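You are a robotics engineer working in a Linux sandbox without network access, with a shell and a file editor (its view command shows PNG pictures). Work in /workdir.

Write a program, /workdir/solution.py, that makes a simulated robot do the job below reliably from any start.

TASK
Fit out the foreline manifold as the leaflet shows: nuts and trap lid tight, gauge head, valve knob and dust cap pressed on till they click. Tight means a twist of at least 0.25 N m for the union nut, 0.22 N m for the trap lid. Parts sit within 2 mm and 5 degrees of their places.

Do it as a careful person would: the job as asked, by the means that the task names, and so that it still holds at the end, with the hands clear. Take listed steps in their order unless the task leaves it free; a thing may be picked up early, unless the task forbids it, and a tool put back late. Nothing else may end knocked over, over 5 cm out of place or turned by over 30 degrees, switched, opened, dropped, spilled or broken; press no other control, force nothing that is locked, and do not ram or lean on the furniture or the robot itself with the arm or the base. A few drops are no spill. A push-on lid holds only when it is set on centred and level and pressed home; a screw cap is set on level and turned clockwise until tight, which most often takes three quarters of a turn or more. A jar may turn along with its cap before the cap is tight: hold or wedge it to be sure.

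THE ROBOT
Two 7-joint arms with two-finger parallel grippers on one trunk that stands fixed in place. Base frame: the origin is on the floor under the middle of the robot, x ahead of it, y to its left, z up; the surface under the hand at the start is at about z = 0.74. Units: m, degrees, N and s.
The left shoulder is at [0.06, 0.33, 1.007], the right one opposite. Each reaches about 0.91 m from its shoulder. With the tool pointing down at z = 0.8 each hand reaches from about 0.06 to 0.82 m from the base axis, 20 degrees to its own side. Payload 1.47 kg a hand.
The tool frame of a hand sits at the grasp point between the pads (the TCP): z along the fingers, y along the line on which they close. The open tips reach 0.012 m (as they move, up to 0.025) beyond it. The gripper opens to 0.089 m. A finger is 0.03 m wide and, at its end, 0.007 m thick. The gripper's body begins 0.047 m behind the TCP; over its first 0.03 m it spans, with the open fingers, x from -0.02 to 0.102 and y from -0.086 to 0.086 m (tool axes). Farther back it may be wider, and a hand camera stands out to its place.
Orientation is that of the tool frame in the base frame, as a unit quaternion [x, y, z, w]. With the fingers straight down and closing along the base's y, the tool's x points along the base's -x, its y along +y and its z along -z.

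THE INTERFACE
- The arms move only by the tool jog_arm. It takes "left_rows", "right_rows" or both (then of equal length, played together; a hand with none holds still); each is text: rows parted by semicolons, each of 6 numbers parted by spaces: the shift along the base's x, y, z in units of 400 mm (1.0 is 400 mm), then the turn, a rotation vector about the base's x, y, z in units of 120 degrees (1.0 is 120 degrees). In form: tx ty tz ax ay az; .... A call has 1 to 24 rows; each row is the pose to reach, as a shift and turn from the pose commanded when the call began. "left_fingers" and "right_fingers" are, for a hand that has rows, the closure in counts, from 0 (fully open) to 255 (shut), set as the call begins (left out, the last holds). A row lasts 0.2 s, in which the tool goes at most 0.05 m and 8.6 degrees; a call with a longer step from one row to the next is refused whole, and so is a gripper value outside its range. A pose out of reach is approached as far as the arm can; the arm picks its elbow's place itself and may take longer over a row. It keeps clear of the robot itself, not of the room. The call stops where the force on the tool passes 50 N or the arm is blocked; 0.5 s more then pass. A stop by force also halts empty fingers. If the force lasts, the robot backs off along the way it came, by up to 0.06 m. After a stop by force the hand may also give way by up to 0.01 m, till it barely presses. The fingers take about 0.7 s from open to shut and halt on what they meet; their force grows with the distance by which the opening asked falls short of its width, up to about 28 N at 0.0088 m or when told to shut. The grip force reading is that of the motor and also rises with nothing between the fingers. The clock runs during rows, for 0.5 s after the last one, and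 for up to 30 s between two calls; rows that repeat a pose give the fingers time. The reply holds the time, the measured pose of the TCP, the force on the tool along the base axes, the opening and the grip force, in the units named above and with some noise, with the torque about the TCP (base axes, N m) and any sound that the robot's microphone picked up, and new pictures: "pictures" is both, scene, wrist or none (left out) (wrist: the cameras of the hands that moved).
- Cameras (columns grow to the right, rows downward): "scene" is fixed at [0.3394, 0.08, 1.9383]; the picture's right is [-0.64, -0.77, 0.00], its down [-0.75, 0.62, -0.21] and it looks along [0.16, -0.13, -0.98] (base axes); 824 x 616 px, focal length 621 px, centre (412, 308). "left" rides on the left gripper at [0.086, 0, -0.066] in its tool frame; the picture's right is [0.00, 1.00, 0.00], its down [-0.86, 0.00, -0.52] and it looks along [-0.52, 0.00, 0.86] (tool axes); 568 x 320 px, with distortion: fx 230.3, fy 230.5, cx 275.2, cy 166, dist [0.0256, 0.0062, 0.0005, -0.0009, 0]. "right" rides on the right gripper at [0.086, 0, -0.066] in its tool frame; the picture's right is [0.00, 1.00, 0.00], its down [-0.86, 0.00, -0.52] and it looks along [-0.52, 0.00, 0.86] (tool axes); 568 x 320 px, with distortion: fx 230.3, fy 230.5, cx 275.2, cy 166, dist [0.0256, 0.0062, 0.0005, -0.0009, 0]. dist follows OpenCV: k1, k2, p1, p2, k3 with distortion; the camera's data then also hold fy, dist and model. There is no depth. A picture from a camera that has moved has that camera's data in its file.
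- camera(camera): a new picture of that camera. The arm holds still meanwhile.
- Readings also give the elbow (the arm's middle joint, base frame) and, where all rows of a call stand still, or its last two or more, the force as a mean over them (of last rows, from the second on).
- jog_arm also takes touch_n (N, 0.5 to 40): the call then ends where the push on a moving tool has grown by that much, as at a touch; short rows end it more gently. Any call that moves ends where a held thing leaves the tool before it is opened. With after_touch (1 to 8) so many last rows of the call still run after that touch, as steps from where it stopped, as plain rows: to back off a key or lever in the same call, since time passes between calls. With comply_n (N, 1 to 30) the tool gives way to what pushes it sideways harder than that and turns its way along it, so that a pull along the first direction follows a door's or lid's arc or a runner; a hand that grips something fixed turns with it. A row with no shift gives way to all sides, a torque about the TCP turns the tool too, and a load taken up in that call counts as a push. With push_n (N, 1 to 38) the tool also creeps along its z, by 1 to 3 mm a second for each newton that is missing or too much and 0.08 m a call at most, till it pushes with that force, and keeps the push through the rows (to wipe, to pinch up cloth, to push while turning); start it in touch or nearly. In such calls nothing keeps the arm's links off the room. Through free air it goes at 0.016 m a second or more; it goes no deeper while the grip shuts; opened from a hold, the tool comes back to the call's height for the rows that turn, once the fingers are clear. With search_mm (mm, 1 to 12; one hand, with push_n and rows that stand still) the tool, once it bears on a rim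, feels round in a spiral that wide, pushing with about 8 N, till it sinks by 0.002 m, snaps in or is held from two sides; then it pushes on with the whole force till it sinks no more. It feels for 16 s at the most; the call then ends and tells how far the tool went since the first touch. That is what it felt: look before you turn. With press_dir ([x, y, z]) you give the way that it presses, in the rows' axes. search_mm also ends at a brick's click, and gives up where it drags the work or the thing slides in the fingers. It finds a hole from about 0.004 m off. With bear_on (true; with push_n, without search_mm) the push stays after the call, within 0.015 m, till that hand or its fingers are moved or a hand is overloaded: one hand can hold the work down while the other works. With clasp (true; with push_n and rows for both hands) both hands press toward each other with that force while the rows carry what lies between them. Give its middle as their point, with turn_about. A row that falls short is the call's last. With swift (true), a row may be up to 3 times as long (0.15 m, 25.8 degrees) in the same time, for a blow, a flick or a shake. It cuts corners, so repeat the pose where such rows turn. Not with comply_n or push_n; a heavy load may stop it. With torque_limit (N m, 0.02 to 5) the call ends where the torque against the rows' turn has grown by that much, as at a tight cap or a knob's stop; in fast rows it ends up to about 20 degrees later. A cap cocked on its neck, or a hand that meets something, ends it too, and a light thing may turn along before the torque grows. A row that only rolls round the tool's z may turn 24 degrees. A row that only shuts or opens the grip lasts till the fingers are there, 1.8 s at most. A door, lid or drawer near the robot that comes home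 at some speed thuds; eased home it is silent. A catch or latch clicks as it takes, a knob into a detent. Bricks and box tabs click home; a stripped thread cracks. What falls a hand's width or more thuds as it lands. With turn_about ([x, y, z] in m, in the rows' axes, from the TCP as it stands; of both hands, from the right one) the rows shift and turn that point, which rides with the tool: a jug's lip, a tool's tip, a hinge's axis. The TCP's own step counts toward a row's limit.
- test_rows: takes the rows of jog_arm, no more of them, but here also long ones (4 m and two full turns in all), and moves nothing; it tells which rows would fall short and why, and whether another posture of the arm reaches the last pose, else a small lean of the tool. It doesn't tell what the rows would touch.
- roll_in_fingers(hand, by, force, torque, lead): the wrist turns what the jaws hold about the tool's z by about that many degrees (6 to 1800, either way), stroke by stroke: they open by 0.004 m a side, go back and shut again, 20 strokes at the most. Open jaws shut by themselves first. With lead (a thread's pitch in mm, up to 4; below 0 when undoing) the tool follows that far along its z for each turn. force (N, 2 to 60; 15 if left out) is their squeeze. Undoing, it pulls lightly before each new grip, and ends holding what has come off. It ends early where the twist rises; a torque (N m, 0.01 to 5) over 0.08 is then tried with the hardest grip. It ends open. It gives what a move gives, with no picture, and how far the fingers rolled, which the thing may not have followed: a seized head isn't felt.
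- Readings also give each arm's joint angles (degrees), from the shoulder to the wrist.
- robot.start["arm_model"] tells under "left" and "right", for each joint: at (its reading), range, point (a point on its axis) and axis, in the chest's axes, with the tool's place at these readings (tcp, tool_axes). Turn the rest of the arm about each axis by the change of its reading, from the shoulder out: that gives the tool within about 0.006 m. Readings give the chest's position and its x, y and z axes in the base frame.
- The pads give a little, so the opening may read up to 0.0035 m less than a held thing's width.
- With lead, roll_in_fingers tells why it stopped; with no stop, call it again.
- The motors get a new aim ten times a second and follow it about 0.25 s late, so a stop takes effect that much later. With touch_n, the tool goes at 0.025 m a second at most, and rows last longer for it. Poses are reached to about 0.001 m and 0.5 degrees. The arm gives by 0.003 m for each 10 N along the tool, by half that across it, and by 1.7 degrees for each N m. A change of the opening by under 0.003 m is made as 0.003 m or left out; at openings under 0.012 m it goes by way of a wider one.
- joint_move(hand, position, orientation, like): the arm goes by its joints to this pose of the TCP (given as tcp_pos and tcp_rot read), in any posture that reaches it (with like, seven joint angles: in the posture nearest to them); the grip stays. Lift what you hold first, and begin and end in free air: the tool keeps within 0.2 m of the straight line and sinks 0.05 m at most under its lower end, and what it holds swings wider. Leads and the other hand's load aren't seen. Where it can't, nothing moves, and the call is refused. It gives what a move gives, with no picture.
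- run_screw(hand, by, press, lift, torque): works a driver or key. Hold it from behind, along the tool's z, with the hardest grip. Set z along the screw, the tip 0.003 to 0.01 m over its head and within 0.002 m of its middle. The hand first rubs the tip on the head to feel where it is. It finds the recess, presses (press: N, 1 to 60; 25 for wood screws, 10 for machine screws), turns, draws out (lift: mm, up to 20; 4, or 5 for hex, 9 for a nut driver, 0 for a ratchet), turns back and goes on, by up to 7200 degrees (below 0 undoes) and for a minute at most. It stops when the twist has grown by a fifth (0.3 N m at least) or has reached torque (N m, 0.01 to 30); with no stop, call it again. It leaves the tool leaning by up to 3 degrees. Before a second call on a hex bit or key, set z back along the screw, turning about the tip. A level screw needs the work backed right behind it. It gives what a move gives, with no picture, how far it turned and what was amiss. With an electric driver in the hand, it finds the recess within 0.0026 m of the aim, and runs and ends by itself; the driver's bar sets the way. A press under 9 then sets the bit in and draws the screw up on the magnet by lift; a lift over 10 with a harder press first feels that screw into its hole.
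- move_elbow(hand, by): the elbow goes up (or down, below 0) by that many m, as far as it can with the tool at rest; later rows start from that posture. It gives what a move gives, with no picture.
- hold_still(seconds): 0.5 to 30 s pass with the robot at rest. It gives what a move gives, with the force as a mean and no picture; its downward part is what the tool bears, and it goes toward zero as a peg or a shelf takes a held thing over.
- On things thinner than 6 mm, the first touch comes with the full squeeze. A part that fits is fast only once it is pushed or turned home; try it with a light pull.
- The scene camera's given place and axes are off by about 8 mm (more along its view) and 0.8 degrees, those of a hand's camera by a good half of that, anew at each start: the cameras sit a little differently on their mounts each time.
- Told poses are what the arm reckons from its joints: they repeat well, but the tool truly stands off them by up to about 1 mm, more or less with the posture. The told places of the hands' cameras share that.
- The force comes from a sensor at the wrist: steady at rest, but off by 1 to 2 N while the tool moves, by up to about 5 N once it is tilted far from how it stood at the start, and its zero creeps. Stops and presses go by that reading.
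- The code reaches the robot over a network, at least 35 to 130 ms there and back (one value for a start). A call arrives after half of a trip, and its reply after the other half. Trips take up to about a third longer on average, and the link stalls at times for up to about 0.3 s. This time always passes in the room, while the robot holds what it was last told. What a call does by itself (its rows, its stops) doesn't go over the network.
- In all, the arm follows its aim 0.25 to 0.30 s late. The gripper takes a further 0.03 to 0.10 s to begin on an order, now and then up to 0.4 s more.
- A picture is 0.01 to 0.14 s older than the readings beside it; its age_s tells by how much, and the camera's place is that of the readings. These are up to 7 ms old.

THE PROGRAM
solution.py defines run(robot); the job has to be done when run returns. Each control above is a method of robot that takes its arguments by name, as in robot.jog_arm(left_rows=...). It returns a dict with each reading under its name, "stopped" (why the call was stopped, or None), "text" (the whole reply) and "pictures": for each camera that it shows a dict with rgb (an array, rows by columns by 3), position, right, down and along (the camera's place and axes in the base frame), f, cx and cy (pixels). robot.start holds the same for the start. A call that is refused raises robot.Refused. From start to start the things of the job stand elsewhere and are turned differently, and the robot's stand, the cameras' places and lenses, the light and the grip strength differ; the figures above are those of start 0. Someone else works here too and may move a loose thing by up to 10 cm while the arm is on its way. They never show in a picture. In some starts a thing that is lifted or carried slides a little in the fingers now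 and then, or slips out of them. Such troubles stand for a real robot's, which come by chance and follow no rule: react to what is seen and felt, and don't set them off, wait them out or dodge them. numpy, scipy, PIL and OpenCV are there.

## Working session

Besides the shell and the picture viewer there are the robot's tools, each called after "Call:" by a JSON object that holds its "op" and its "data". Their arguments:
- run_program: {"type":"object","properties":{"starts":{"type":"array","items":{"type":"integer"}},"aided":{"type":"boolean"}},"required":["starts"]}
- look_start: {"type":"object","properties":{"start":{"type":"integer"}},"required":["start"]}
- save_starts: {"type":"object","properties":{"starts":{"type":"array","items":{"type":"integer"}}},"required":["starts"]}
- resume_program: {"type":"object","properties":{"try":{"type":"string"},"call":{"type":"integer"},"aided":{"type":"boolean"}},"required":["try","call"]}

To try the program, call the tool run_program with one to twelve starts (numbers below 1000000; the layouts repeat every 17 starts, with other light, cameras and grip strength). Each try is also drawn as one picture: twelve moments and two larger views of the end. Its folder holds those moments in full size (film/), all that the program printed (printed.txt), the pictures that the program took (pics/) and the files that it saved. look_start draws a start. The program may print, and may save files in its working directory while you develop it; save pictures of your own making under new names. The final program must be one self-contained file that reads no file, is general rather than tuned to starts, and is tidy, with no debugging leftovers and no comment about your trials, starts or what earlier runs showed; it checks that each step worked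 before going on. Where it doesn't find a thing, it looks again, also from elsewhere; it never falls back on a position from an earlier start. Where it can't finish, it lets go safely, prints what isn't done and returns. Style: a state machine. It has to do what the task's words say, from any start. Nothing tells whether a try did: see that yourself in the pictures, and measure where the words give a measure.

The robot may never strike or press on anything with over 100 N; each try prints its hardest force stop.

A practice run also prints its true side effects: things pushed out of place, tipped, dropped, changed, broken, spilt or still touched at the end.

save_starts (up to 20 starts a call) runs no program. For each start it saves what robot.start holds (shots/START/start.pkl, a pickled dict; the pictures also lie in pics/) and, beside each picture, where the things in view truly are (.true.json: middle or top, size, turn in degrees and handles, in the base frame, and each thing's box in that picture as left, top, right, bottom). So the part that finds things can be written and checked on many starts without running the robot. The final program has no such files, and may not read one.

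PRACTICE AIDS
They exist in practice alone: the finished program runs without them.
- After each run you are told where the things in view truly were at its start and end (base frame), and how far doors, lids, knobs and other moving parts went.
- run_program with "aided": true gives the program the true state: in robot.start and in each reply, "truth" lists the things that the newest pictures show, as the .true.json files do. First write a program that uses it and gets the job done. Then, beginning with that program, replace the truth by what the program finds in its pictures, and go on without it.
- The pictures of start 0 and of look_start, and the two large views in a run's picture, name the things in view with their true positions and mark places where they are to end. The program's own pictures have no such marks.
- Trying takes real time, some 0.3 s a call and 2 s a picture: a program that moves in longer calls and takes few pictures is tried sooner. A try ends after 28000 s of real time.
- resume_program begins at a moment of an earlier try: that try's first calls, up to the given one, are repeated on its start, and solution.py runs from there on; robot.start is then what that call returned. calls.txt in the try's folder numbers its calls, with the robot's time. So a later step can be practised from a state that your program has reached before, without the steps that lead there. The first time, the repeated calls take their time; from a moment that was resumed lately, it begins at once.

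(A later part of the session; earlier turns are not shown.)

```bash
cd /workdir/dev; ls; wc -l src/*.py
```

```text
T8.pkl
build.py
c8.npy
c8b.npy
cal1.py
corr.pkl
devtail.py
drops.py
e1.py
e2.py
e3.py
e4.py
e5.py
e8.py
e9.py
extra.pkl
fitshape.py
geo.py
leaf.pkl
lg.py
lib.py
lm.py
man.pkl
mkdata.py
mkexp.py
mklooks.py
mkpairs.py
mont.py
p1.py
p2.py
pp.py
prof.py
pv.py
recal.py
rect.py
sab1.py
slides.py
src
src_v1
t1.py
t10.py
t11.py
t12.py
t13.py
t14.py
t15.py
t2.py
t3.py
t4.py
t5.py
t6.py
t7.py
t8.py
t9.py
tr.py
u1.py
xlib.py
    45 src/a_head.py
   310 src/b_shapes.py
   148 src/c_view.py
   302 src/d_find.py
   241 src/e_arm.py
   286 src/f_plan.py
   773 src/g_job.py
  2105 total
```

```bash
cd /workdir/dev; cat src/a_head.py src/b_shapes.py
```

```text
"""Fits out the foreline manifold in the order of its leaflet.

Every part is a solid of revolution. One model of each serves to find it in a
picture, to measure it on the bench, in the fingers or on its port, and to keep
the hand clear of it. A state machine takes the parts one at a time.
Lengths are in metres and angles in degrees unless a comment says otherwise.
"""
import itertools
from dataclasses import dataclass, field, replace
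from functools import cached_property, lru_cache

import cv2
import numpy as np
from scipy import ndimage
from scipy.optimize import least_squares
from scipy.spatial import ConvexHull
from scipy.spatial.transform import Rotation

MM = 0.001
UP = np.array([0.0, 0.0, 1.0])
BENCH = 0.74


def unit(v):
    v = np.asarray(v, float)
    return v / np.maximum(np.linalg.norm(v, axis=-1, keepdims=True), 1e-12)


def heading(angle):
    return np.array([np.cos(np.radians(angle)), np.sin(np.radians(angle))])


def bearing(v):
    return float(np.degrees(np.arctan2(v[1], v[0])))


def wrap(angle):
    return (angle + 180.0) % 360.0 - 180.0


def apart(a, b):
    """Level distance between two points."""
    return float(np.hypot(a[0] - b[0], a[1] - b[1]))


# ---------------------------------------------------------------- shapes

# Each finish has two shades: that of faces which look up, and that of the others.
# A shade is a lightness, a warmth and a greenness against the bench top.
FINISHES = {
    "steel": ((0.26, 0.11, 0.01), (-0.25, 0.03, 0.00)),
    "rim": ((0.08, 0.08, 0.00), (-0.47, 0.02, 0.00)),
    "white": ((0.19, 0.20, 0.03), (-0.15, 0.19, 0.03)),
    "slate": ((-0.50, 0.03, 0.00), (-0.75, 0.00, 0.00)),
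    "black": ((-0.70, 0.00, 0.00), (-0.78, 0.00, 0.00)),
    "brass": ((0.06, 1.13, 0.43), (-0.32, 1.22, 0.33)),
    "orange": ((-0.19, 1.74, -0.08), (-0.55, 1.13, -0.30)),
    "red": ((-0.24, 1.44, -0.99), (-0.61, 0.81, -0.59)),
    "green": ((-0.30, -0.16, 0.77), (-0.68, -0.11, 0.46)),
    "blue": ((-0.16, -1.50, -0.16), (-0.66, -0.71, -0.21)),
}
SHADES = np.array(list(FINISHES.values())).reshape(-1, 3)


class Shape:
    """A solid of revolution, given by its outline of (radius, height, finish) in mm.

    The outline runs outward along the bottom, up the side and inward over the
    top. Each finish is that of the face which begins at its corner.
    """
    CELL = 0.25 * MM

    def __init__(self, outline):
        self.corners = np.array([c[:2] for c in outline], float) * MM
        self.finishes = [c[2] for c in outline]
        self.runs = np.roll(self.corners, -1, 0) - self.corners
        self.normals = unit(self.runs[:, ::-1] * [1, -1])
        self.radius, self.height = self.corners.max(0)
        self.wall = self.corners[self.corners[:, 0] > 0.85 * self.radius, 1].max()
        self.real = self.corners[:, 0] + np.roll(self.corners[:, 0], -1) > 0
        cells = np.round(self.corners / self.CELL).astype(np.int32)
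        self.solid = np.zeros(cells.max(0)[::-1] + 3, np.uint8)
        cv2.fillPoly(self.solid, [cells + [0, 1]], 1)
        self.solid = cv2.erode(self.solid, np.ones((3, 3), np.uint8))

    @cached_property
    def rests(self):
        """The leans, other than upright, at which it can lie on a level top."""
        weight = self.solid @ np.arange(self.solid.shape[1])
        centre = np.array([0, np.average(np.arange(len(weight)), weights=weight) * self.CELL])
        both = np.concatenate([self.corners, self.corners * [-1, 1]])
        hull, leans = both[ConvexHull(both).vertices], []
        for corner, run in zip(hull, np.roll(hull, -1, 0) - hull):
            length = np.linalg.norm(run)
            if length > 0.01 and -2 * MM < (centre - corner) @ run / length < length + 2 * MM:
                leans.append(round(bearing(run)) % 360)
        return sorted(lean for lean in leans if 0 < lean <= 180)

    def hides(self, points, eye):
        """Which points (in the shape's frame) it hides from the eye."""
        rays = unit(eye - points)
        nearest = ((UP * self.height / 2 - points) * rays).sum(1)
        span = np.hypot(self.radius, self.height / 2)
        steps = np.maximum(nearest[:, None] + np.arange(-span, span, 0.7 * MM), 0.6 * MM)
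        way = points[:, None] + rays[:, None] * steps[..., None]
        col = np.round(np.hypot(way[..., 0], way[..., 1]) / self.CELL).astype(int)
        row = np.round(way[..., 2] / self.CELL).astype(int) + 1
        rows, cols = self.solid.shape
        return self.solid[row.clip(0, rows - 1), col.clip(0, cols - 1)].any(1)

    @staticmethod
    def _swept(section, turn):
        return np.stack([section[..., 0] * np.cos(turn), section[..., 0] * np.sin(turn),
                         section[..., 1] + 0 * turn], -1)

    def faces(self, eye, step, up):
        """Points on the faces that the eye sees, with their shades and apparent areas."""
        points, areas, finishes, upward = [], [], [], []
        for i in np.flatnonzero(self.real):
            length = np.linalg.norm(self.runs[i])
            bands = max(1, round(length / step))
            for band in range(bands):
                at = self.corners[i] + self.runs[i] * (band + 0.5) / bands
                count = max(3, round(2 * np.pi * at[0] / step))
                turn = (np.arange(count) + 0.5 * band) * 2 * np.pi / count
                ring = self._swept(at, turn)
                facing = (self._swept(self.normals[i], turn) * unit(eye - ring)).sum(1)
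                points.append(ring)
                areas.append(facing * length / bands * 2 * np.pi * at[0] / count)
                finishes += [list(FINISHES).index(self.finishes[i])] * count
                upward.append(self._swept(self.normals[i], turn) @ up > 0.5)
        points, areas = np.concatenate(points), np.concatenate(areas)
        shades = 2 * np.array(finishes) + ~np.concatenate(upward)
        keep = np.flatnonzero(areas > 0)
        keep = keep[~self.hides(points[keep], eye)]
        return points[keep], shades[keep], areas[keep]

    def edges(self, eye, step):
        """Points and directions of the creases and outlines that the eye sees."""
        points, tangents = [], []
        for i, corner in enumerate(self.corners):
            if corner[0] > 0:
                count = max(10, round(2 * np.pi * corner[0] / step))
                turn = np.arange(count) * 2 * np.pi / count
                ring = self._swept(corner, turn)
                before, after = ((self._swept(self.normals[k], turn) * (eye - ring)).sum(1) > 0
                                 for k in (i - 1, i))
                sharp = (self.normals[i - 1] @ self.normals[i] < 0.3
                         or self.finishes[i - 1] != self.finishes[i])
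                keep = (before != after) | (before & after & sharp)
                points.append(ring[keep])
                tangents.append(np.stack([-np.sin(turn), np.cos(turn), 0 * turn], 1)[keep])
            if self.runs[i, 1] > 3 * MM and corner[0] < np.hypot(eye[0], eye[1]):
                count = max(1, round(self.runs[i, 1] / step))
                wall = corner + np.outer((np.arange(count) + 0.5) / count, self.runs[i])
                graze = np.arccos(corner[0] / np.hypot(eye[0], eye[1]))
                for side in (-graze, graze):
                    points.append(self._swept(wall, np.arctan2(eye[1], eye[0]) + side))
                    tangents.append(np.tile(UP, (count, 1)))
        points, tangents = np.concatenate(points), np.concatenate(tangents)
        keep = ~self.hides(points, eye)
        return points[keep], tangents[keep]


def centring_ring(bore, spigot, outside):
    turns = np.radians(np.linspace(-110, 110, 7))
    rubber = [(outside - 3 + 3 * np.cos(t), 5.5 + 3 * np.sin(t), "black") for t in turns]
    return Shape([(bore, 0, "rim"), (spigot, 0, "rim")] + rubber[:-1]
                 + [rubber[-1][:2] + ("rim",), (spigot, 10.6, "rim"), (bore, 10.6, "rim")])


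def fitting(finish, *upper):
    return Shape([(0, 3, finish), (13.5, 3, finish), (13.5, 0, finish), (19.8, 0, finish),
                  (19.8, 5.5, finish)] + list(upper))


SHAPES = {
    "drying cartridge": Shape([(0, 0, "orange"), (19.3, 0, "orange"), (19.3, 28.5, "orange"),
                               (6.4, 28.5, "orange"), (6.4, 46.3, "steel"), (0, 46.3, "steel")]),
    "small ring": centring_ring(10.4, 12.8, 17.4),
    "large ring": centring_ring(17.2, 19.5, 24.2),
    "gauge tube": fitting("steel", (11.9, 5.5, "steel"), (11.9, 40.5, "steel"), (7.5, 40.5, "black"),
                          (7.5, 51.3, "black"), (0, 51.3, "black")),
    "valve housing": fitting("brass", (11.9, 5.5, "brass"), (11.9, 35.5, "brass"),
                             (3.9, 35.5, "brass"), (3.9, 45.7, "steel"), (0, 45.7, "steel")),
    "blanking stopper": fitting("black", (9.8, 5.5, "black"), (9.8, 31, "black"), (0, 31, "black")),
    "hose nozzle": fitting("white", (11.9, 5.5, "white"), (11.9, 29, "white"), (6.7, 29, "white"),
                           (6.7, 51, "white"), (4.2, 51, "slate"), (0, 51, "slate")),
    "union nut": Shape([(22.5, 0, "blue"), (25.9, 0, "blue"), (25.9, 24, "blue"), (14, 24, "blue"),
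                        (14, 19, "blue"), (22.5, 19, "blue")]),
    "trap lid": Shape([(0, 21, "steel"), (25.5, 21, "steel"), (25.5, 0, "steel"), (28.8, 0, "steel"),
                       (28.8, 25.5, "steel"), (16.9, 25.5, "steel"), (16.9, 40.3, "steel"),
                       (0, 40.3, "steel")]),
    "gauge head": Shape([(0, 12, "black"), (8.5, 12, "black"), (8.5, 0, "green"), (19.6, 0, "green"),
                         (19.6, 36, "green"), (14.7, 36, "black"), (3.2, 36, "white"),
                         (0, 36, "white")]),
    "valve knob": Shape([(0, 10, "black"), (4.5, 10, "black"), (4.5, 0, "slate"), (17, 0, "slate"),
                         (17, 15, "slate"), (0, 15, "slate")]),
    "dust cap": Shape([(0, 20, "red"), (7.5, 20, "red"), (7.5, 0, "red"), (10.3, 0, "red"),
                       (10.3, 22.6, "red"), (0, 22.6, "red")]),
    "port": Shape([(0, 0, "steel"), (21.3, 0, "steel"), (21.3, 14.5, "steel"), (13.4, 14.5, "black"),
                   (13.4, 1, "black"), (0, 1, "black")]),
    "trap": Shape([(0, 0, "steel"), (24.3, 0, "steel"), (24.3, 34, "steel"), (20.5, 34, "steel"),
                   (20.5, 1, "steel"), (0, 1, "steel")]),
}


@dataclass(eq=False)
class Body:
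    """A shape at a place: the middle of its bottom, and the way that its top points."""
    kind: str
    base: np.ndarray
    axis: np.ndarray = field(default_factory=UP.copy)

    @property
    def shape(self):
        return SHAPES[self.kind]

    @property
    def frame(self):
        across = unit(np.cross([0.36, 0.48, 0.8], self.axis))
        return np.column_stack([across, np.cross(self.axis, across), self.axis])

    @property
    def middle(self):
        return self.base + self.axis * self.shape.height / 2

    @property
    def lean(self):
        return float(np.degrees(np.arccos(np.clip(self.axis[2], -1, 1))))

    @property
    def upright(self):
        return self.lean < 45

    @property
    def lying(self):
        return 45 <= self.lean < 170

    @property
    def top(self):
        return self.base[2] + self.extent(UP)

    @property
    def foot(self):
        """The point under its middle, at the level of its lowest point."""
        return np.append(self.middle[:2], self.base[2] - self.extent(-UP))

    @property
    def spread(self):
        """How far it reaches from its middle, seen from above."""
        return float(np.hypot(self.shape.radius, self.shape.height / 2 * np.hypot(*self.axis[:2])))

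    def extent(self, way):
        """How far it reaches from the middle of its bottom along a direction."""
        along = float(self.axis @ way)
        return float((self.shape.corners @ [np.sqrt(max(0.0, 1 - along ** 2)), along]).max())

    def local(self, points):
        return (points - self.base) @ self.frame

    def moved(self, shift, turn=(0, 0, 0)):
        """A copy, shifted and turned (in radians) about its middle."""
        axis = Rotation.from_rotvec(turn).apply(self.axis)
        return Body(self.kind, self.middle + shift - axis * self.shape.height / 2, axis)

    def hides(self, points, eye):
        return self.shape.hides(self.local(points), self.local(eye))

    def faces(self, eye, step):
        points, shades, areas = self.shape.faces(self.local(eye), step, UP @ self.frame)
        return points @ self.frame.T + self.base, shades, areas

    def edges(self, eye, step):
        points, tangents = self.shape.edges(self.local(eye), step)
        return points @ self.frame.T + self.base, tangents @ self.frame.T


def resting(kind, spot, lean=0.0, toward=0.0):
    """A part that rests on a spot with its top leaning toward a bearing."""
    height, across = heading(lean)
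    body = Body(kind, np.zeros(3), np.append(across * heading(toward), height))
    return body.moved(spot - body.foot)


def settled(body):
    """A part as it comes to rest on the bench when it is let go like this."""
    lean = min([0, *body.shape.rests], key=lambda rest: abs(rest - body.lean))
    return resting(body.kind, np.append(body.middle[:2], BENCH), lean, bearing(body.axis))


@dataclass
class Block:
    """A box between two corners, given in a frame of its own."""
    origin: np.ndarray
    axes: np.ndarray
    low: tuple
    high: tuple

    def hides(self, points, eye):
        start, rays = (eye - self.origin) @ self.axes, (points - eye) @ self.axes
        enter, leave = 0.0, 1.0
        for k in range(3):
            rate = 1 / np.where(np.abs(rays[..., k]) < 1e-9, 1e-9, rays[..., k])
            one, other = (self.low[k] - start[k]) * rate, (self.high[k] - start[k]) * rate
            enter = np.maximum(enter, np.minimum(one, other))
            leave = np.minimum(leave, np.maximum(one, other))
        return enter < leave

    def skin(self, step):
        """Points all over its surface."""
        lines = [np.linspace(a, b, int((b - a) / step) + 2) for a, b in zip(self.low, self.high)]
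        grid = np.stack(np.meshgrid(*lines), -1).reshape(-1, 3)
        outer = ((grid == self.low) | (grid == self.high)).any(1)
        return grid[outer] @ self.axes.T + self.origin


def box_round(body, margin=2 * MM):
    wide = body.shape.radius + margin
    return Block(body.base, body.frame, (-wide, -wide, -margin), (wide, wide, body.shape.height + margin))


def box_between(one, other, half):
    along = unit(other - one)
    return Block(one, Body("port", one, along).frame, (-half, -half, -half),
                 (half, half, np.linalg.norm(other - one) + half))


def tip_reach(opening):
    """How far the finger tips reach beyond the TCP: the fingers swing on 55 mm links."""
    return float(np.sqrt(0.055 ** 2 - (opening / 2 - 0.009) ** 2) - 0.030)


def finger_blocks(position, axes, opening, margin=0.0):
    pad, tip, blocks = opening / 2, tip_reach(opening), []
    for wide, thick, near, far in ((0.015, 0.008, 0.0, 0.014), (0.015, 0.015, 0.012, 0.044),
                                   (0.018, 0.033, 0.042, 0.062), (0.020, 0.042, 0.059, 0.110)):
        for inner, outer in ((pad, pad + thick), (-pad - thick, -pad)):
            blocks.append(Block(position, axes, (-wide - margin, inner - margin, tip - far),
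                                (wide + margin, outer + margin, tip - near + margin)))
    return blocks


@lru_cache(maxsize=None)
def hand_skin(opening):
    """Points on the fingers, the gripper's body, its camera and the wrist, in the tool's frame."""
    here = np.zeros(3), np.eye(3)
    rest = [Block(*here, (-0.038, -0.056, -0.170), (0.038, 0.056, -0.078)),
            Block(*here, (0.060, -0.024, -0.077), (0.102, 0.024, -0.047)),
            Block(*here, (0.030, -0.024, -0.125), (0.120, 0.024, -0.077)),
            Block(*here, (-0.055, -0.055, -0.280), (0.055, 0.055, -0.170))]
    return np.concatenate([block.skin(7 * MM) for block in finger_blocks(*here, opening)]
                          + [block.skin(14 * MM) for block in rest])
```

```bash
cd /workdir/dev; cat src/c_view.py src/d_find.py
```

```text
# ---------------------------------------------------------------- pictures

class View:
    """One picture with its camera and the parts of the robot that screen its view.

    The correction is a shift and a turn (in radians) in the camera's own axes.
    """

    def __init__(self, picture, correction=None, screens=()):
        self.rgb = np.asarray(picture["rgb"], np.float32)
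        self.size = np.array(self.rgb.shape[1::-1])
        self.told_eye = np.array(picture["position"], float)
        axes = np.column_stack([picture["right"], picture["down"], picture["along"]])
        self.told_axes = Rotation.from_matrix(axes).as_matrix()
        self.focal = np.array([picture["f"], picture.get("fy", picture["f"])], float)
        self.centre = np.array([picture["cx"], picture["cy"]], float) - 0.5
        self.dist = np.array(picture.get("dist", np.zeros(5)), float)
        self.screens = list(screens)
        self.correct(np.zeros(6) if correction is None else correction)

    def correct(self, correction):
        self.eye = self.told_eye + self.told_axes @ correction[:3]
        self.axes = self.told_axes @ Rotation.from_rotvec(correction[3:]).as_matrix()

    def project(self, points):
        seen = (np.asarray(points) - self.eye) @ self.axes
        depth = np.maximum(seen[..., 2], 1e-3)
        x, y = seen[..., 0] / depth, seen[..., 1] / depth
        k1, k2, p1, p2, k3 = self.dist
        r2 = np.minimum(x * x + y * y, 9.0)
        gain = 1 + r2 * (k1 + r2 * (k2 + r2 * k3))
        bent = [x * gain + 2 * p1 * x * y + p2 * (r2 + 2 * x * x),
                y * gain + p1 * (r2 + 2 * y * y) + 2 * p2 * x * y]
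        return np.stack(bent, -1) * self.focal + self.centre

    def on_level(self, pixels, height):
        """Where the rays through these pixels meet a level plane."""
        lens = np.array([[self.focal[0], 0, self.centre[0]], [0, self.focal[1], self.centre[1]], [0, 0, 1]])
        flat = cv2.undistortPoints(pixels.reshape(-1, 1, 2).astype(float), lens, self.dist)[:, 0]
        rays = np.column_stack([flat, np.ones(len(flat))]) @ self.axes.T
        far = (self.eye[2] - height) / np.maximum(-rays[:, 2:], 0.02)
        return (self.eye + rays * far).reshape(*pixels.shape[:-1], 3)

    def inside(self, pixels, margin=2):
        return ((pixels >= margin) & (pixels <= self.size - 1 - margin)).all(-1)

    def pixel_size(self, point):
        return float(np.linalg.norm(point - self.eye) / self.focal[0])

    def sees(self, points, others=()):
        seen = self.inside(self.project(points))
        for other in [*self.screens, *others]:
            if len(points):
                seen &= ~other.hides(points, self.eye)
        return seen

    def sample(self, pixels, image=None):
        pixels = np.clip(pixels, -9, 9999).astype(np.float32)
        return cv2.remap(self.rgb if image is None else image, pixels[..., 0], pixels[..., 1],
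                         cv2.INTER_LINEAR, borderMode=cv2.BORDER_REPLICATE)


class Outline:
    """The edges of a body in a view, with the picture's contrast across each of them."""
    STEP = 0.25

    def __init__(self, view, body, others, reach):
        points, tangents = body.edges(view.eye, max(1.5 * view.pixel_size(body.middle), 0.9 * MM))
        keep = view.sees(points, others) & (points[:, 2] > BENCH - MM)
        self.view, self.points = view, points[keep]
        self.share = keep.mean()
        if keep.sum() < 12:
            self.share = 0.0
            return
        self.pixels = view.project(self.points)
        along = unit(view.project(self.points + tangents[keep] * 0.1 * MM) - self.pixels)
        self.normals = along[:, ::-1] * [1, -1]
        count = int((reach + 1.5) / self.STEP)
        self.offsets = np.arange(-count, count + 1) * self.STEP
        across = self.pixels[:, None] + self.normals[:, None] * self.offsets[:, None]
        colours = sum(view.sample(across + along[:, None] * k) for k in (-0.8, 0, 0.8)) / 3
        slope = ndimage.gaussian_filter1d(colours, 0.6 / self.STEP, axis=1, order=1) / self.STEP
        level = ndimage.gaussian_filter1d(colours.mean(2), 1.5 / self.STEP, axis=1) + 60
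        contrast = np.linalg.norm(slope, axis=2) / level
        self.strength = contrast / (contrast + 0.12)
        self.contrast = contrast

    def motion(self, shifts):
        """How far each edge point moves across its edge, in pixels, for shifts of the points."""
        return ((self.view.project(self.points + shifts) - self.pixels) * self.normals).sum(-1)

    def support(self, offsets):
        index = np.round((offsets - self.offsets[0]) / self.STEP).astype(int)
        return self.strength[np.arange(len(self.points)), index.clip(0, len(self.offsets) - 1)]

    def peaks(self, window):
        """For each point: the offset of the picture's edge next to it, and that edge's strength."""
        c = self.contrast
        crest = np.zeros(c.shape, bool)
        crest[:, 1:-1] = (c[:, 1:-1] >= c[:, :-2]) & (c[:, 1:-1] > c[:, 2:])
        worth = crest * self.strength * np.exp(-0.5 * (self.offsets / window) ** 2)
        rows, best = np.arange(len(c)), worth.argmax(1).clip(1, c.shape[1] - 2)
        low, top, high = (c[rows, best + k] for k in (-1, 0, 1))
        fine = 0.5 * (low - high) / np.minimum(low - 2 * top + high, -1e-9)
        return (self.offsets[best] + fine.clip(-1, 1) * self.STEP,
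                self.strength[rows, best] * crest[rows, best])


LEVEL = np.array([[1.0, 0, 0, 0, 0, 0], [0, 1.0, 0, 0, 0, 0]])


def fit_edges(view, body, freedoms, search=0.0, others=()):
    """Moves a body until its edges lie on the picture's; returns it with the quality of the fit.

    Each row of freedoms is a shift and a turn by which the body may well be off.
    The first two are also searched through, as far as `search`.
    """
    pixel = view.pixel_size(body.middle)
    if search:
        outline = Outline(view, body, others, 1.5 * search / pixel)
        if outline.share < 0.15:
            return body, 0.0
        ways = unit(freedoms[:2, :3])
        rates = np.array([outline.motion(way * 0.1 * MM) / (0.1 * MM) for way in ways])
        line = np.arange(-search, search + 1e-9, max(0.5 * pixel, search / 25))
        grid = np.array([p for p in itertools.product(line, line) if np.hypot(*p) <= search])
        body = body.moved(grid[outline.support(grid @ rates).mean(1).argmax()] @ ways)
    start, amounts = body, np.zeros(len(freedoms))
    for window in (1.5, 1.2, 0.9, 0.9):
        outline = Outline(view, body, others, 3.0)
        if outline.share < 0.15:
            return body, 0.0
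        offsets, strengths = outline.peaks(window)
        arms = outline.points - body.middle
        rates = np.column_stack([outline.motion(0.01 * (f[:3] + np.cross(f[3:], arms))) / 0.01
                                 for f in freedoms])
        step = np.zeros(len(freedoms))
        for _ in range(4):
            misses = (offsets - rates @ step) / (0.6 * window)
            weights = strengths ** 2 / (1 + misses ** 2) ** 2
            step = np.linalg.solve(rates.T @ (rates * weights[:, None]) + np.eye(len(step)),
                                   rates.T @ (weights * offsets) - amounts)
        amounts += step
        change = amounts @ freedoms
        body = start.moved(change[:3], change[3:])
    return body, float(np.mean(strengths * (np.abs(offsets - rates @ step) < 0.9)))


# ---------------------------------------------------------------- the manifold and its leaflet

PORTS = {"trap": 0.162, "gauge": 0.080, "vent": 0.0, "spare": -0.080, "pump": -0.160}
SMALL_PORTS = ("gauge", "vent", "spare", "pump")
DECK = 0.035
RIM = DECK + SHAPES["port"].height


def level_axes(angle):
    return Rotation.from_euler("z", angle, degrees=True).as_matrix()


def disc_grid(middle, radius, step):
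    line = np.arange(-round(radius / step), round(radius / step) + 1) * step
    grid = np.stack(np.meshgrid(line, line, [0.0]), -1).reshape(-1, 3)
    return middle + grid[np.linalg.norm(grid, axis=1) <= radius + 1e-9]


def circle(radius, count):
    return np.array([[*heading(a), 0.0] for a in np.arange(count) * 360 / count]) * radius


@dataclass
class Manifold:
    """Its frame stands on the bench under the vent port, with y toward the trap."""
    origin: np.ndarray
    angle: float

    def at(self, x, y, z):
        return self.origin + level_axes(self.angle) @ [x, y, z]

    def socket(self, port):
        return Body("trap" if port == "trap" else "port", self.at(0, PORTS[port], DECK))

    def blocks(self):
        frame = self.origin, level_axes(self.angle)
        return [Block(*frame, (-0.030, -0.192, 0), (0.030, 0.194, DECK + MM)),
                Block(*frame, (-0.020, -0.215, 0), (0.020, 0.217, 0.007))]


def find_manifold(view, near=None):
    """Finds the row of four dark bores in bright rims; returns it with the contrast of its bores."""
    step = 2.5 * MM
    if near is None:
        middle, span, angles, unseen = (0.55, 0.0), (0.4, 0.95), np.arange(-21, 22, 1.5), 0.0
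    else:
        middle, span, angles, unseen = near.origin, (0.08, 0.3), [near.angle], 0.4
    xs, ys = (middle[k] + np.arange(-span[k], span[k], step) for k in (0, 1))
    plane = np.stack(np.meshgrid(xs, ys, [BENCH + RIM], indexing="ij"), -1)[:, :, 0]
    light, seen = view.sample(view.project(plane)).mean(2) + 15, view.sees(plane)
    if not seen.any():
        return near, 0.0
    radius = np.hypot(*np.mgrid[-9:10, -9:10]) * step
    inner, outer = (ring / ring.sum() for ring in (radius < 0.011, np.abs(radius - 0.0175) < 0.002))
    rim = cv2.filter2D(np.log(np.minimum(light, np.median(light[seen]))), -1, outer)
    bore = np.where(ndimage.minimum_filter(seen, 11), rim - np.log(cv2.filter2D(light, -1, inner)), unseen)
    too_far = near is not None and np.linalg.norm(plane - near.origin - UP * RIM, axis=2) > 0.039
    best, manifold = 0.0, near
    for angle in angles:
        dx, dy = heading(angle + 90) / step
        row = [cv2.warpAffine(bore, np.float32([[1, 0, -y * dy], [0, 1, -y * dx]]), bore.shape[::-1])
               for y in [PORTS[port] for port in SMALL_PORTS] + [PORTS["pump"] - 0.08]]
        score = np.tensordot([0.45, 0.25, 0.2, 0.1], np.sort(row[:4], 0), 1)
        score -= 0.7 * np.maximum(row[4] - 0.4, 0) + 9 * too_far
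        at = np.unravel_index(score.argmax(), score.shape)
        if score[at] > best:
            best, manifold = float(score[at]), Manifold(plane[at] - UP * RIM, float(angle))
    return manifold, best


@dataclass
class Leaflet:
    """Its frame stands at the middle of its foot, with x pointing behind it."""
    origin: np.ndarray
    angle: float
    HALF, LENGTH, LEAN = 0.21, 0.30, 30.0

    @property
    def axes(self):
        return Rotation.from_euler("yz", [self.LEAN, self.angle], degrees=True).as_matrix()

    def blocks(self):
        wide = self.HALF + 0.006
        return [Block(self.origin, self.axes, (-0.006, -wide, -0.006), (0.01, wide, self.LENGTH + 0.01)),
                Block(self.origin, level_axes(self.angle), (-0.004, -wide, 0), (0.4, wide, 0.01))]


def find_leaflet(views, manifold):
    """Finds the warm white sheet behind the manifold by its foot and its sides."""
    foot = [(0, y, 0, 0, 0, 1) for y in np.linspace(-0.2, 0.2, 21)]
    sides = [(0, -s * Leaflet.HALF, z, 0, s, 0) for s in (1, -1) for z in np.linspace(0.01, 0.15, 8)]
    border, inward = np.split(np.array(foot + sides), 2, 1)
    warmth = []
    for view in views:
        tone = np.log(cv2.GaussianBlur(view.rgb, (0, 0), 1.0) + 10)
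        warmth.append(tone[..., 0] - tone[..., 2] + 0.3 * tone.mean(2))
    best = Leaflet(manifold.at(0.18, 0, 0), manifold.angle)
    for span, step, turns in ((0.16, 0.005, np.arange(-15, 16, 1.5)), (0.006, 0.002, [-1, 0, 1])):
        places, found = disc_grid(best.origin, span, step), []
        places = places[np.abs((places - manifold.origin) @ level_axes(manifold.angle)[:, 0] - 0.18) < 0.07]
        for angle in np.add(best.angle, turns):
            axes, score = Leaflet(best.origin, angle).axes, 0.0
            for view, image in zip(views, warmth):
                paper, bench = (places[:, None] + (border + inward * k) @ axes.T for k in (0.005, -0.007))
                inner, outer = view.project(paper), view.project(bench)
                contrast = np.tanh((view.sample(inner, image) - view.sample(outer, image)) / 0.16)
                score = score + (contrast * view.inside(inner)).mean(1)
            found.append((score.max(), Leaflet(places[score.argmax()], float(angle))))
        best = max(found, key=lambda pair: pair[0])[1]
    return best


# ---------------------------------------------------------------- finding loose parts by their colours

USUAL_MATCH = {"drying cartridge": 0.92, "small ring": 0.84, "large ring": 0.84, "gauge tube": 0.72,
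               "valve housing": 0.89, "blanking stopper": 0.94, "hose nozzle": 0.74, "union nut": 0.91,
               "trap lid": 0.76, "gauge head": 0.91, "valve knob": 0.95, "dust cap": 0.94}
SHINY = ("gauge tube", "hose nozzle", "trap lid")
REVERSIBLE = ("small ring", "large ring")
CLOSE_PIXEL = 1.3 * MM


def tones(rgb, bench):
    """Lightness, warmth and greenness against the bench's own colour."""
    red, green, blue = np.moveaxis((rgb + 5) / (bench + 5) - 1, -1, 0)
    return np.stack([(red + green + blue) / 3, 2 * (red - blue), 3 * green - 1.5 * (red + blue)], -1)


def pattern(body, eye):
    """Points on a body and on the bench round it, with their expected tones and apparent areas."""
    step = (body.shape.radius + 10 * MM) / 8
    points, shades, areas = body.faces(eye, step)
    floor = disc_grid(body.foot, body.spread + 14 * MM, 1.3 * step)
    floor = floor[~body.hides(floor, eye)]
    if body.lying:
        gap = np.linalg.norm((floor[:, None] - points)[..., :2], axis=2).min(1) / MM - 1
    else:
        gap = (np.hypot(*(floor - body.middle)[:, :2].T) - body.spread) / MM
    out, wall = np.maximum(gap, 0), (body.shape.wall if body.upright else body.shape.radius) / MM
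    shadow = np.where(gap < -4, -0.72, -0.55) * wall / (wall + 6 + 2 * out + 0.6 * out ** 2)
    return (np.concatenate([points, floor]), np.concatenate([SHADES[shades], np.outer(shadow, [1, 0, 0])]),
            np.concatenate([areas, (1.3 * step) ** 2 * unit(eye - floor)[:, 2]]), len(points))


@lru_cache(maxsize=None)
def resting_pattern(kind, lean, toward, elevation):
    """The pattern of a part that rests on the origin, as seen from that high over the x axis."""
    across, height = heading(elevation)
    return pattern(resting(kind, np.zeros(3), lean, toward), np.array([across, 0, height]) * 0.3)


@dataclass(eq=False)
class Sighting:
    """A part as a picture showed it. Its colours and its edges each match it from 0 to 1."""
    body: Body
    colours: float
    edges: float
    share: float
    expected: bool = False

    @property
    def worth(self):
        return self.colours + 0.4 * self.edges

    @property
    def convincing(self):
        if self.expected:
            return self.share > 0.3 and self.colours > 0.5 and self.edges > 0.28
        return self.share > 0.5 and self.worth > 0.85 and self.edges > (0.33 if self.body.upright else 0.27)


def touching(one, other):
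    return apart(one.middle, other.middle) < 0.85 * sum(
        min(body.spread, body.shape.radius) for body in (one, other))


class Bench:
    """A view of the bench: which pixels show it, and their tones against its bare top."""

    def __init__(self, view, zone, blocks):
        self.view, self.blocks, size = view, blocks, tuple(view.size)
        small = cv2.resize(view.rgb, tuple(view.size // 2), interpolation=cv2.INTER_AREA)
        pixels = np.stack(np.meshgrid(*(np.arange(n) * 2 + 0.5 for n in view.size // 2)), -1)
        floor = view.on_level(pixels, BENCH)
        shown = np.linalg.norm(floor - view.eye, axis=2) < 4 * MM * view.focal[0]
        for block in [*view.screens, *blocks]:
            shown[shown] = ~block.hides(floor[shown], view.eye)
        bare = shown & zone(floor)
        top = np.median(small[bare], 0) if bare.any() else np.full(3, 150.0)
        blur = 0.005 * view.focal[0] / (view.eye[2] - BENCH)
        for spread in (0.28, 0.2, 0.16):
            like = bare * np.exp(-(tones(small, top) ** 2).sum(2) / spread ** 2)
            sums = cv2.resize(np.dstack([small * like[..., None], like]), tuple(view.size // 8),
                              interpolation=cv2.INTER_AREA)
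            sums = cv2.resize(cv2.GaussianBlur(sums, (0, 0), blur), small.shape[1::-1])
            top = (sums[..., :3] + 0.01 * top) / (sums[..., 3:] + 0.01)
        shown = cv2.resize(shown.astype(np.uint8), size, interpolation=cv2.INTER_NEAREST)
        self.shown = np.pad(shown, 1)
        self.tones = np.pad(tones(cv2.GaussianBlur(view.rgb, (0, 0), 0.55), cv2.resize(top, size)),
                            ((1, 1), (1, 1), (0, 0))).astype(np.float32)

    def cells(self, points):
        pixels = np.round(self.view.project(points)).clip(-1, self.view.size).astype(int) + 1
        return pixels[..., 1], pixels[..., 0]

    def match(self, points, expected, areas, count):
        """How much of what shows at these points the expected tones explain, and the share on show."""
        cells = self.cells(points)
        weights, seen = self.shown[cells] * areas, self.tones[cells]
        share = weights[..., :count].sum(-1) / areas[:count].sum()
        both = (np.einsum("...k,...k", seen, expected) * weights).sum(-1)
        model = weights @ (expected ** 2).sum(1) + 1e-12
        picture = ((np.einsum("...k,...k", seen, seen) + 0.003) * weights).sum(-1) + 1e-12
        gain = (both / model).clip(0.7, 1.35)
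        return (2 * gain * both - gain ** 2 * model) / picture * np.minimum(1, 0.25 + share), share

    def match_resting(self, kind, places, lean=0, toward=0):
        """The match of a part at many places; its top leans by `toward` from the way to the camera."""
        sight = self.view.eye - places - UP * SHAPES[kind].height / 2
        across = np.hypot(sight[:, 0], sight[:, 1])
        elevations = np.round(np.degrees(np.arctan2(sight[:, 2], across)) / 8) * 8
        way = sight * [1, 1, 0] / np.maximum(across, 1e-6)[:, None]
        frames = np.stack([way, np.cross(UP, way), np.broadcast_to(UP, way.shape)], 1)
        colours = np.zeros(len(places))
        for elevation in np.unique(elevations):
            some = elevations == elevation
            points, *rest = resting_pattern(kind, lean, toward, elevation)
            colours[some] = self.match(places[some, None] + points @ frames[some], *rest)[0]
        return colours / USUAL_MATCH[kind]

    def share_shown(self, body):
        return float(self.match(*pattern(body, self.view.eye))[1])

    def likeness(self, body, colours):
        """Shiny parts mirror the hand when it is near, so their colours then count for less."""
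        near = self.view.pixel_size(body.middle) < CLOSE_PIXEL
        return 0.52 + 0.48 * max(colours, 0) if near and body.kind in SHINY else colours

    def odd_places(self, places):
        """Those of the places over which something else than the bench shows."""
        odd = (self.shown > 0) & ((np.linalg.norm(self.tones, axis=2) > 0.22) | (self.tones[..., 0] > 0.09))
        probes = np.concatenate([circle(r, 6) + UP * z for r, z in ((0.005, 0.02), (0.014, 0.008))])
        rim = self.cells(places[:, None] + circle(0.05, 12))
        return places[(odd[self.cells(places[:, None] + probes)].sum(1) >= 5) & (odd[rim].sum(1) < 9)]

    def strike_out(self, body):
        pixels = self.view.project(body.edges(self.view.eye, 3 * MM)[0]) + 1
        mask = np.zeros(self.shown.shape, np.uint8)
        cv2.fillConvexPoly(mask, cv2.convexHull(np.round(pixels).astype(np.int32)), 1)
        self.shown[cv2.dilate(mask, np.ones((5, 5), np.uint8)) > 0] = 0

    def sighting(self, body, found=(), expected=False):
        """What the picture makes of a part that is thought to rest about there."""
        others = [s.body for s in found if apart(s.body.base, body.base) < 0.09]
        others += [block for block in self.blocks if block.hides(disc_grid(body.foot, 0.04, 0.02),
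                                                                 self.view.eye).any()]
        freedoms, starts = LEVEL * 2 * MM, [body]
        if body.lying:
            freedoms = np.concatenate([freedoms, [[0, 0, 0, 0, 0, 0.1]]])
            starts = [body.moved(0, UP * turn) for turn in (-0.2, -0.1, 0, 0.1, 0.2)]
        body, edges = max((fit_edges(self.view, start, freedoms, (7 if expected else 4) * MM, others)
                           for start in starts), key=lambda fit: fit[1])
        colours, share = self.match(*pattern(body, self.view.eye))
        return Sighting(body, self.likeness(body, float(colours) / USUAL_MATCH[body.kind]), edges,
                        float(share), expected)

    def guesses(self, places, kind, lean):
        """The likeliest ways in which a part rests on these places at a lean, each with its likeness."""
        turns = range(0, 360, 20) if lean % 180 else [0]
        colours, found = np.array([self.match_resting(kind, places, lean, turn) for turn in turns]), []
        while len(found) < (4 if lean else 12) and colours.max() > 0.3:
            way, best = np.unravel_index(colours.argmax(), colours.shape)
            near = disc_grid(places[best], 3 * MM, MM)
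            for turn in {turns[way], turns[(way + len(turns) // 2) % len(turns)]}:
                fine = self.match_resting(kind, near, lean, turn)
                body = resting(kind, near[fine.argmax()], lean, turn + bearing(self.view.eye - places[best]))
                found.append((self.likeness(body, fine.max()), body))
            colours[:, np.linalg.norm(places - places[best], axis=1) < 0.025] = 0
        return found

    def parts(self, places, kinds, upset=(), known=()):
        """The parts that rest on these places, the plainest first.

        Only the upset kinds are also sought lying or upside down. The known parts are expected.
        """
        places, found = self.odd_places(places), []
        guesses = [(self.sighting(body, expected=True).colours, body) for body in known]
        for kind in kinds if len(places) else ():
            for lean in [0] + SHAPES[kind].rests * (kind in upset and kind not in REVERSIBLE):
                guesses += self.guesses(places, kind, lean)
        guesses = sorted((guess for guess in guesses if guess[0] > 0.5), key=lambda guess: -guess[0])
        while guesses:
            plainest, first = guesses[0]
            rivals = [self.sighting(body, found, body in known) for score, body in guesses
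                      if touching(body, first) and (score > plainest - 0.2 or body in known)]
            rivals, guesses = [rival for rival in rivals if rival.convincing], guesses[1:]
            if rivals:
                best = max(rivals, key=lambda rival: rival.worth + 0.04 * rival.expected)
                found.append(best)
                self.strike_out(best.body)
                guesses = [guess for guess in guesses if not touching(guess[1], best.body)]
        return found
```

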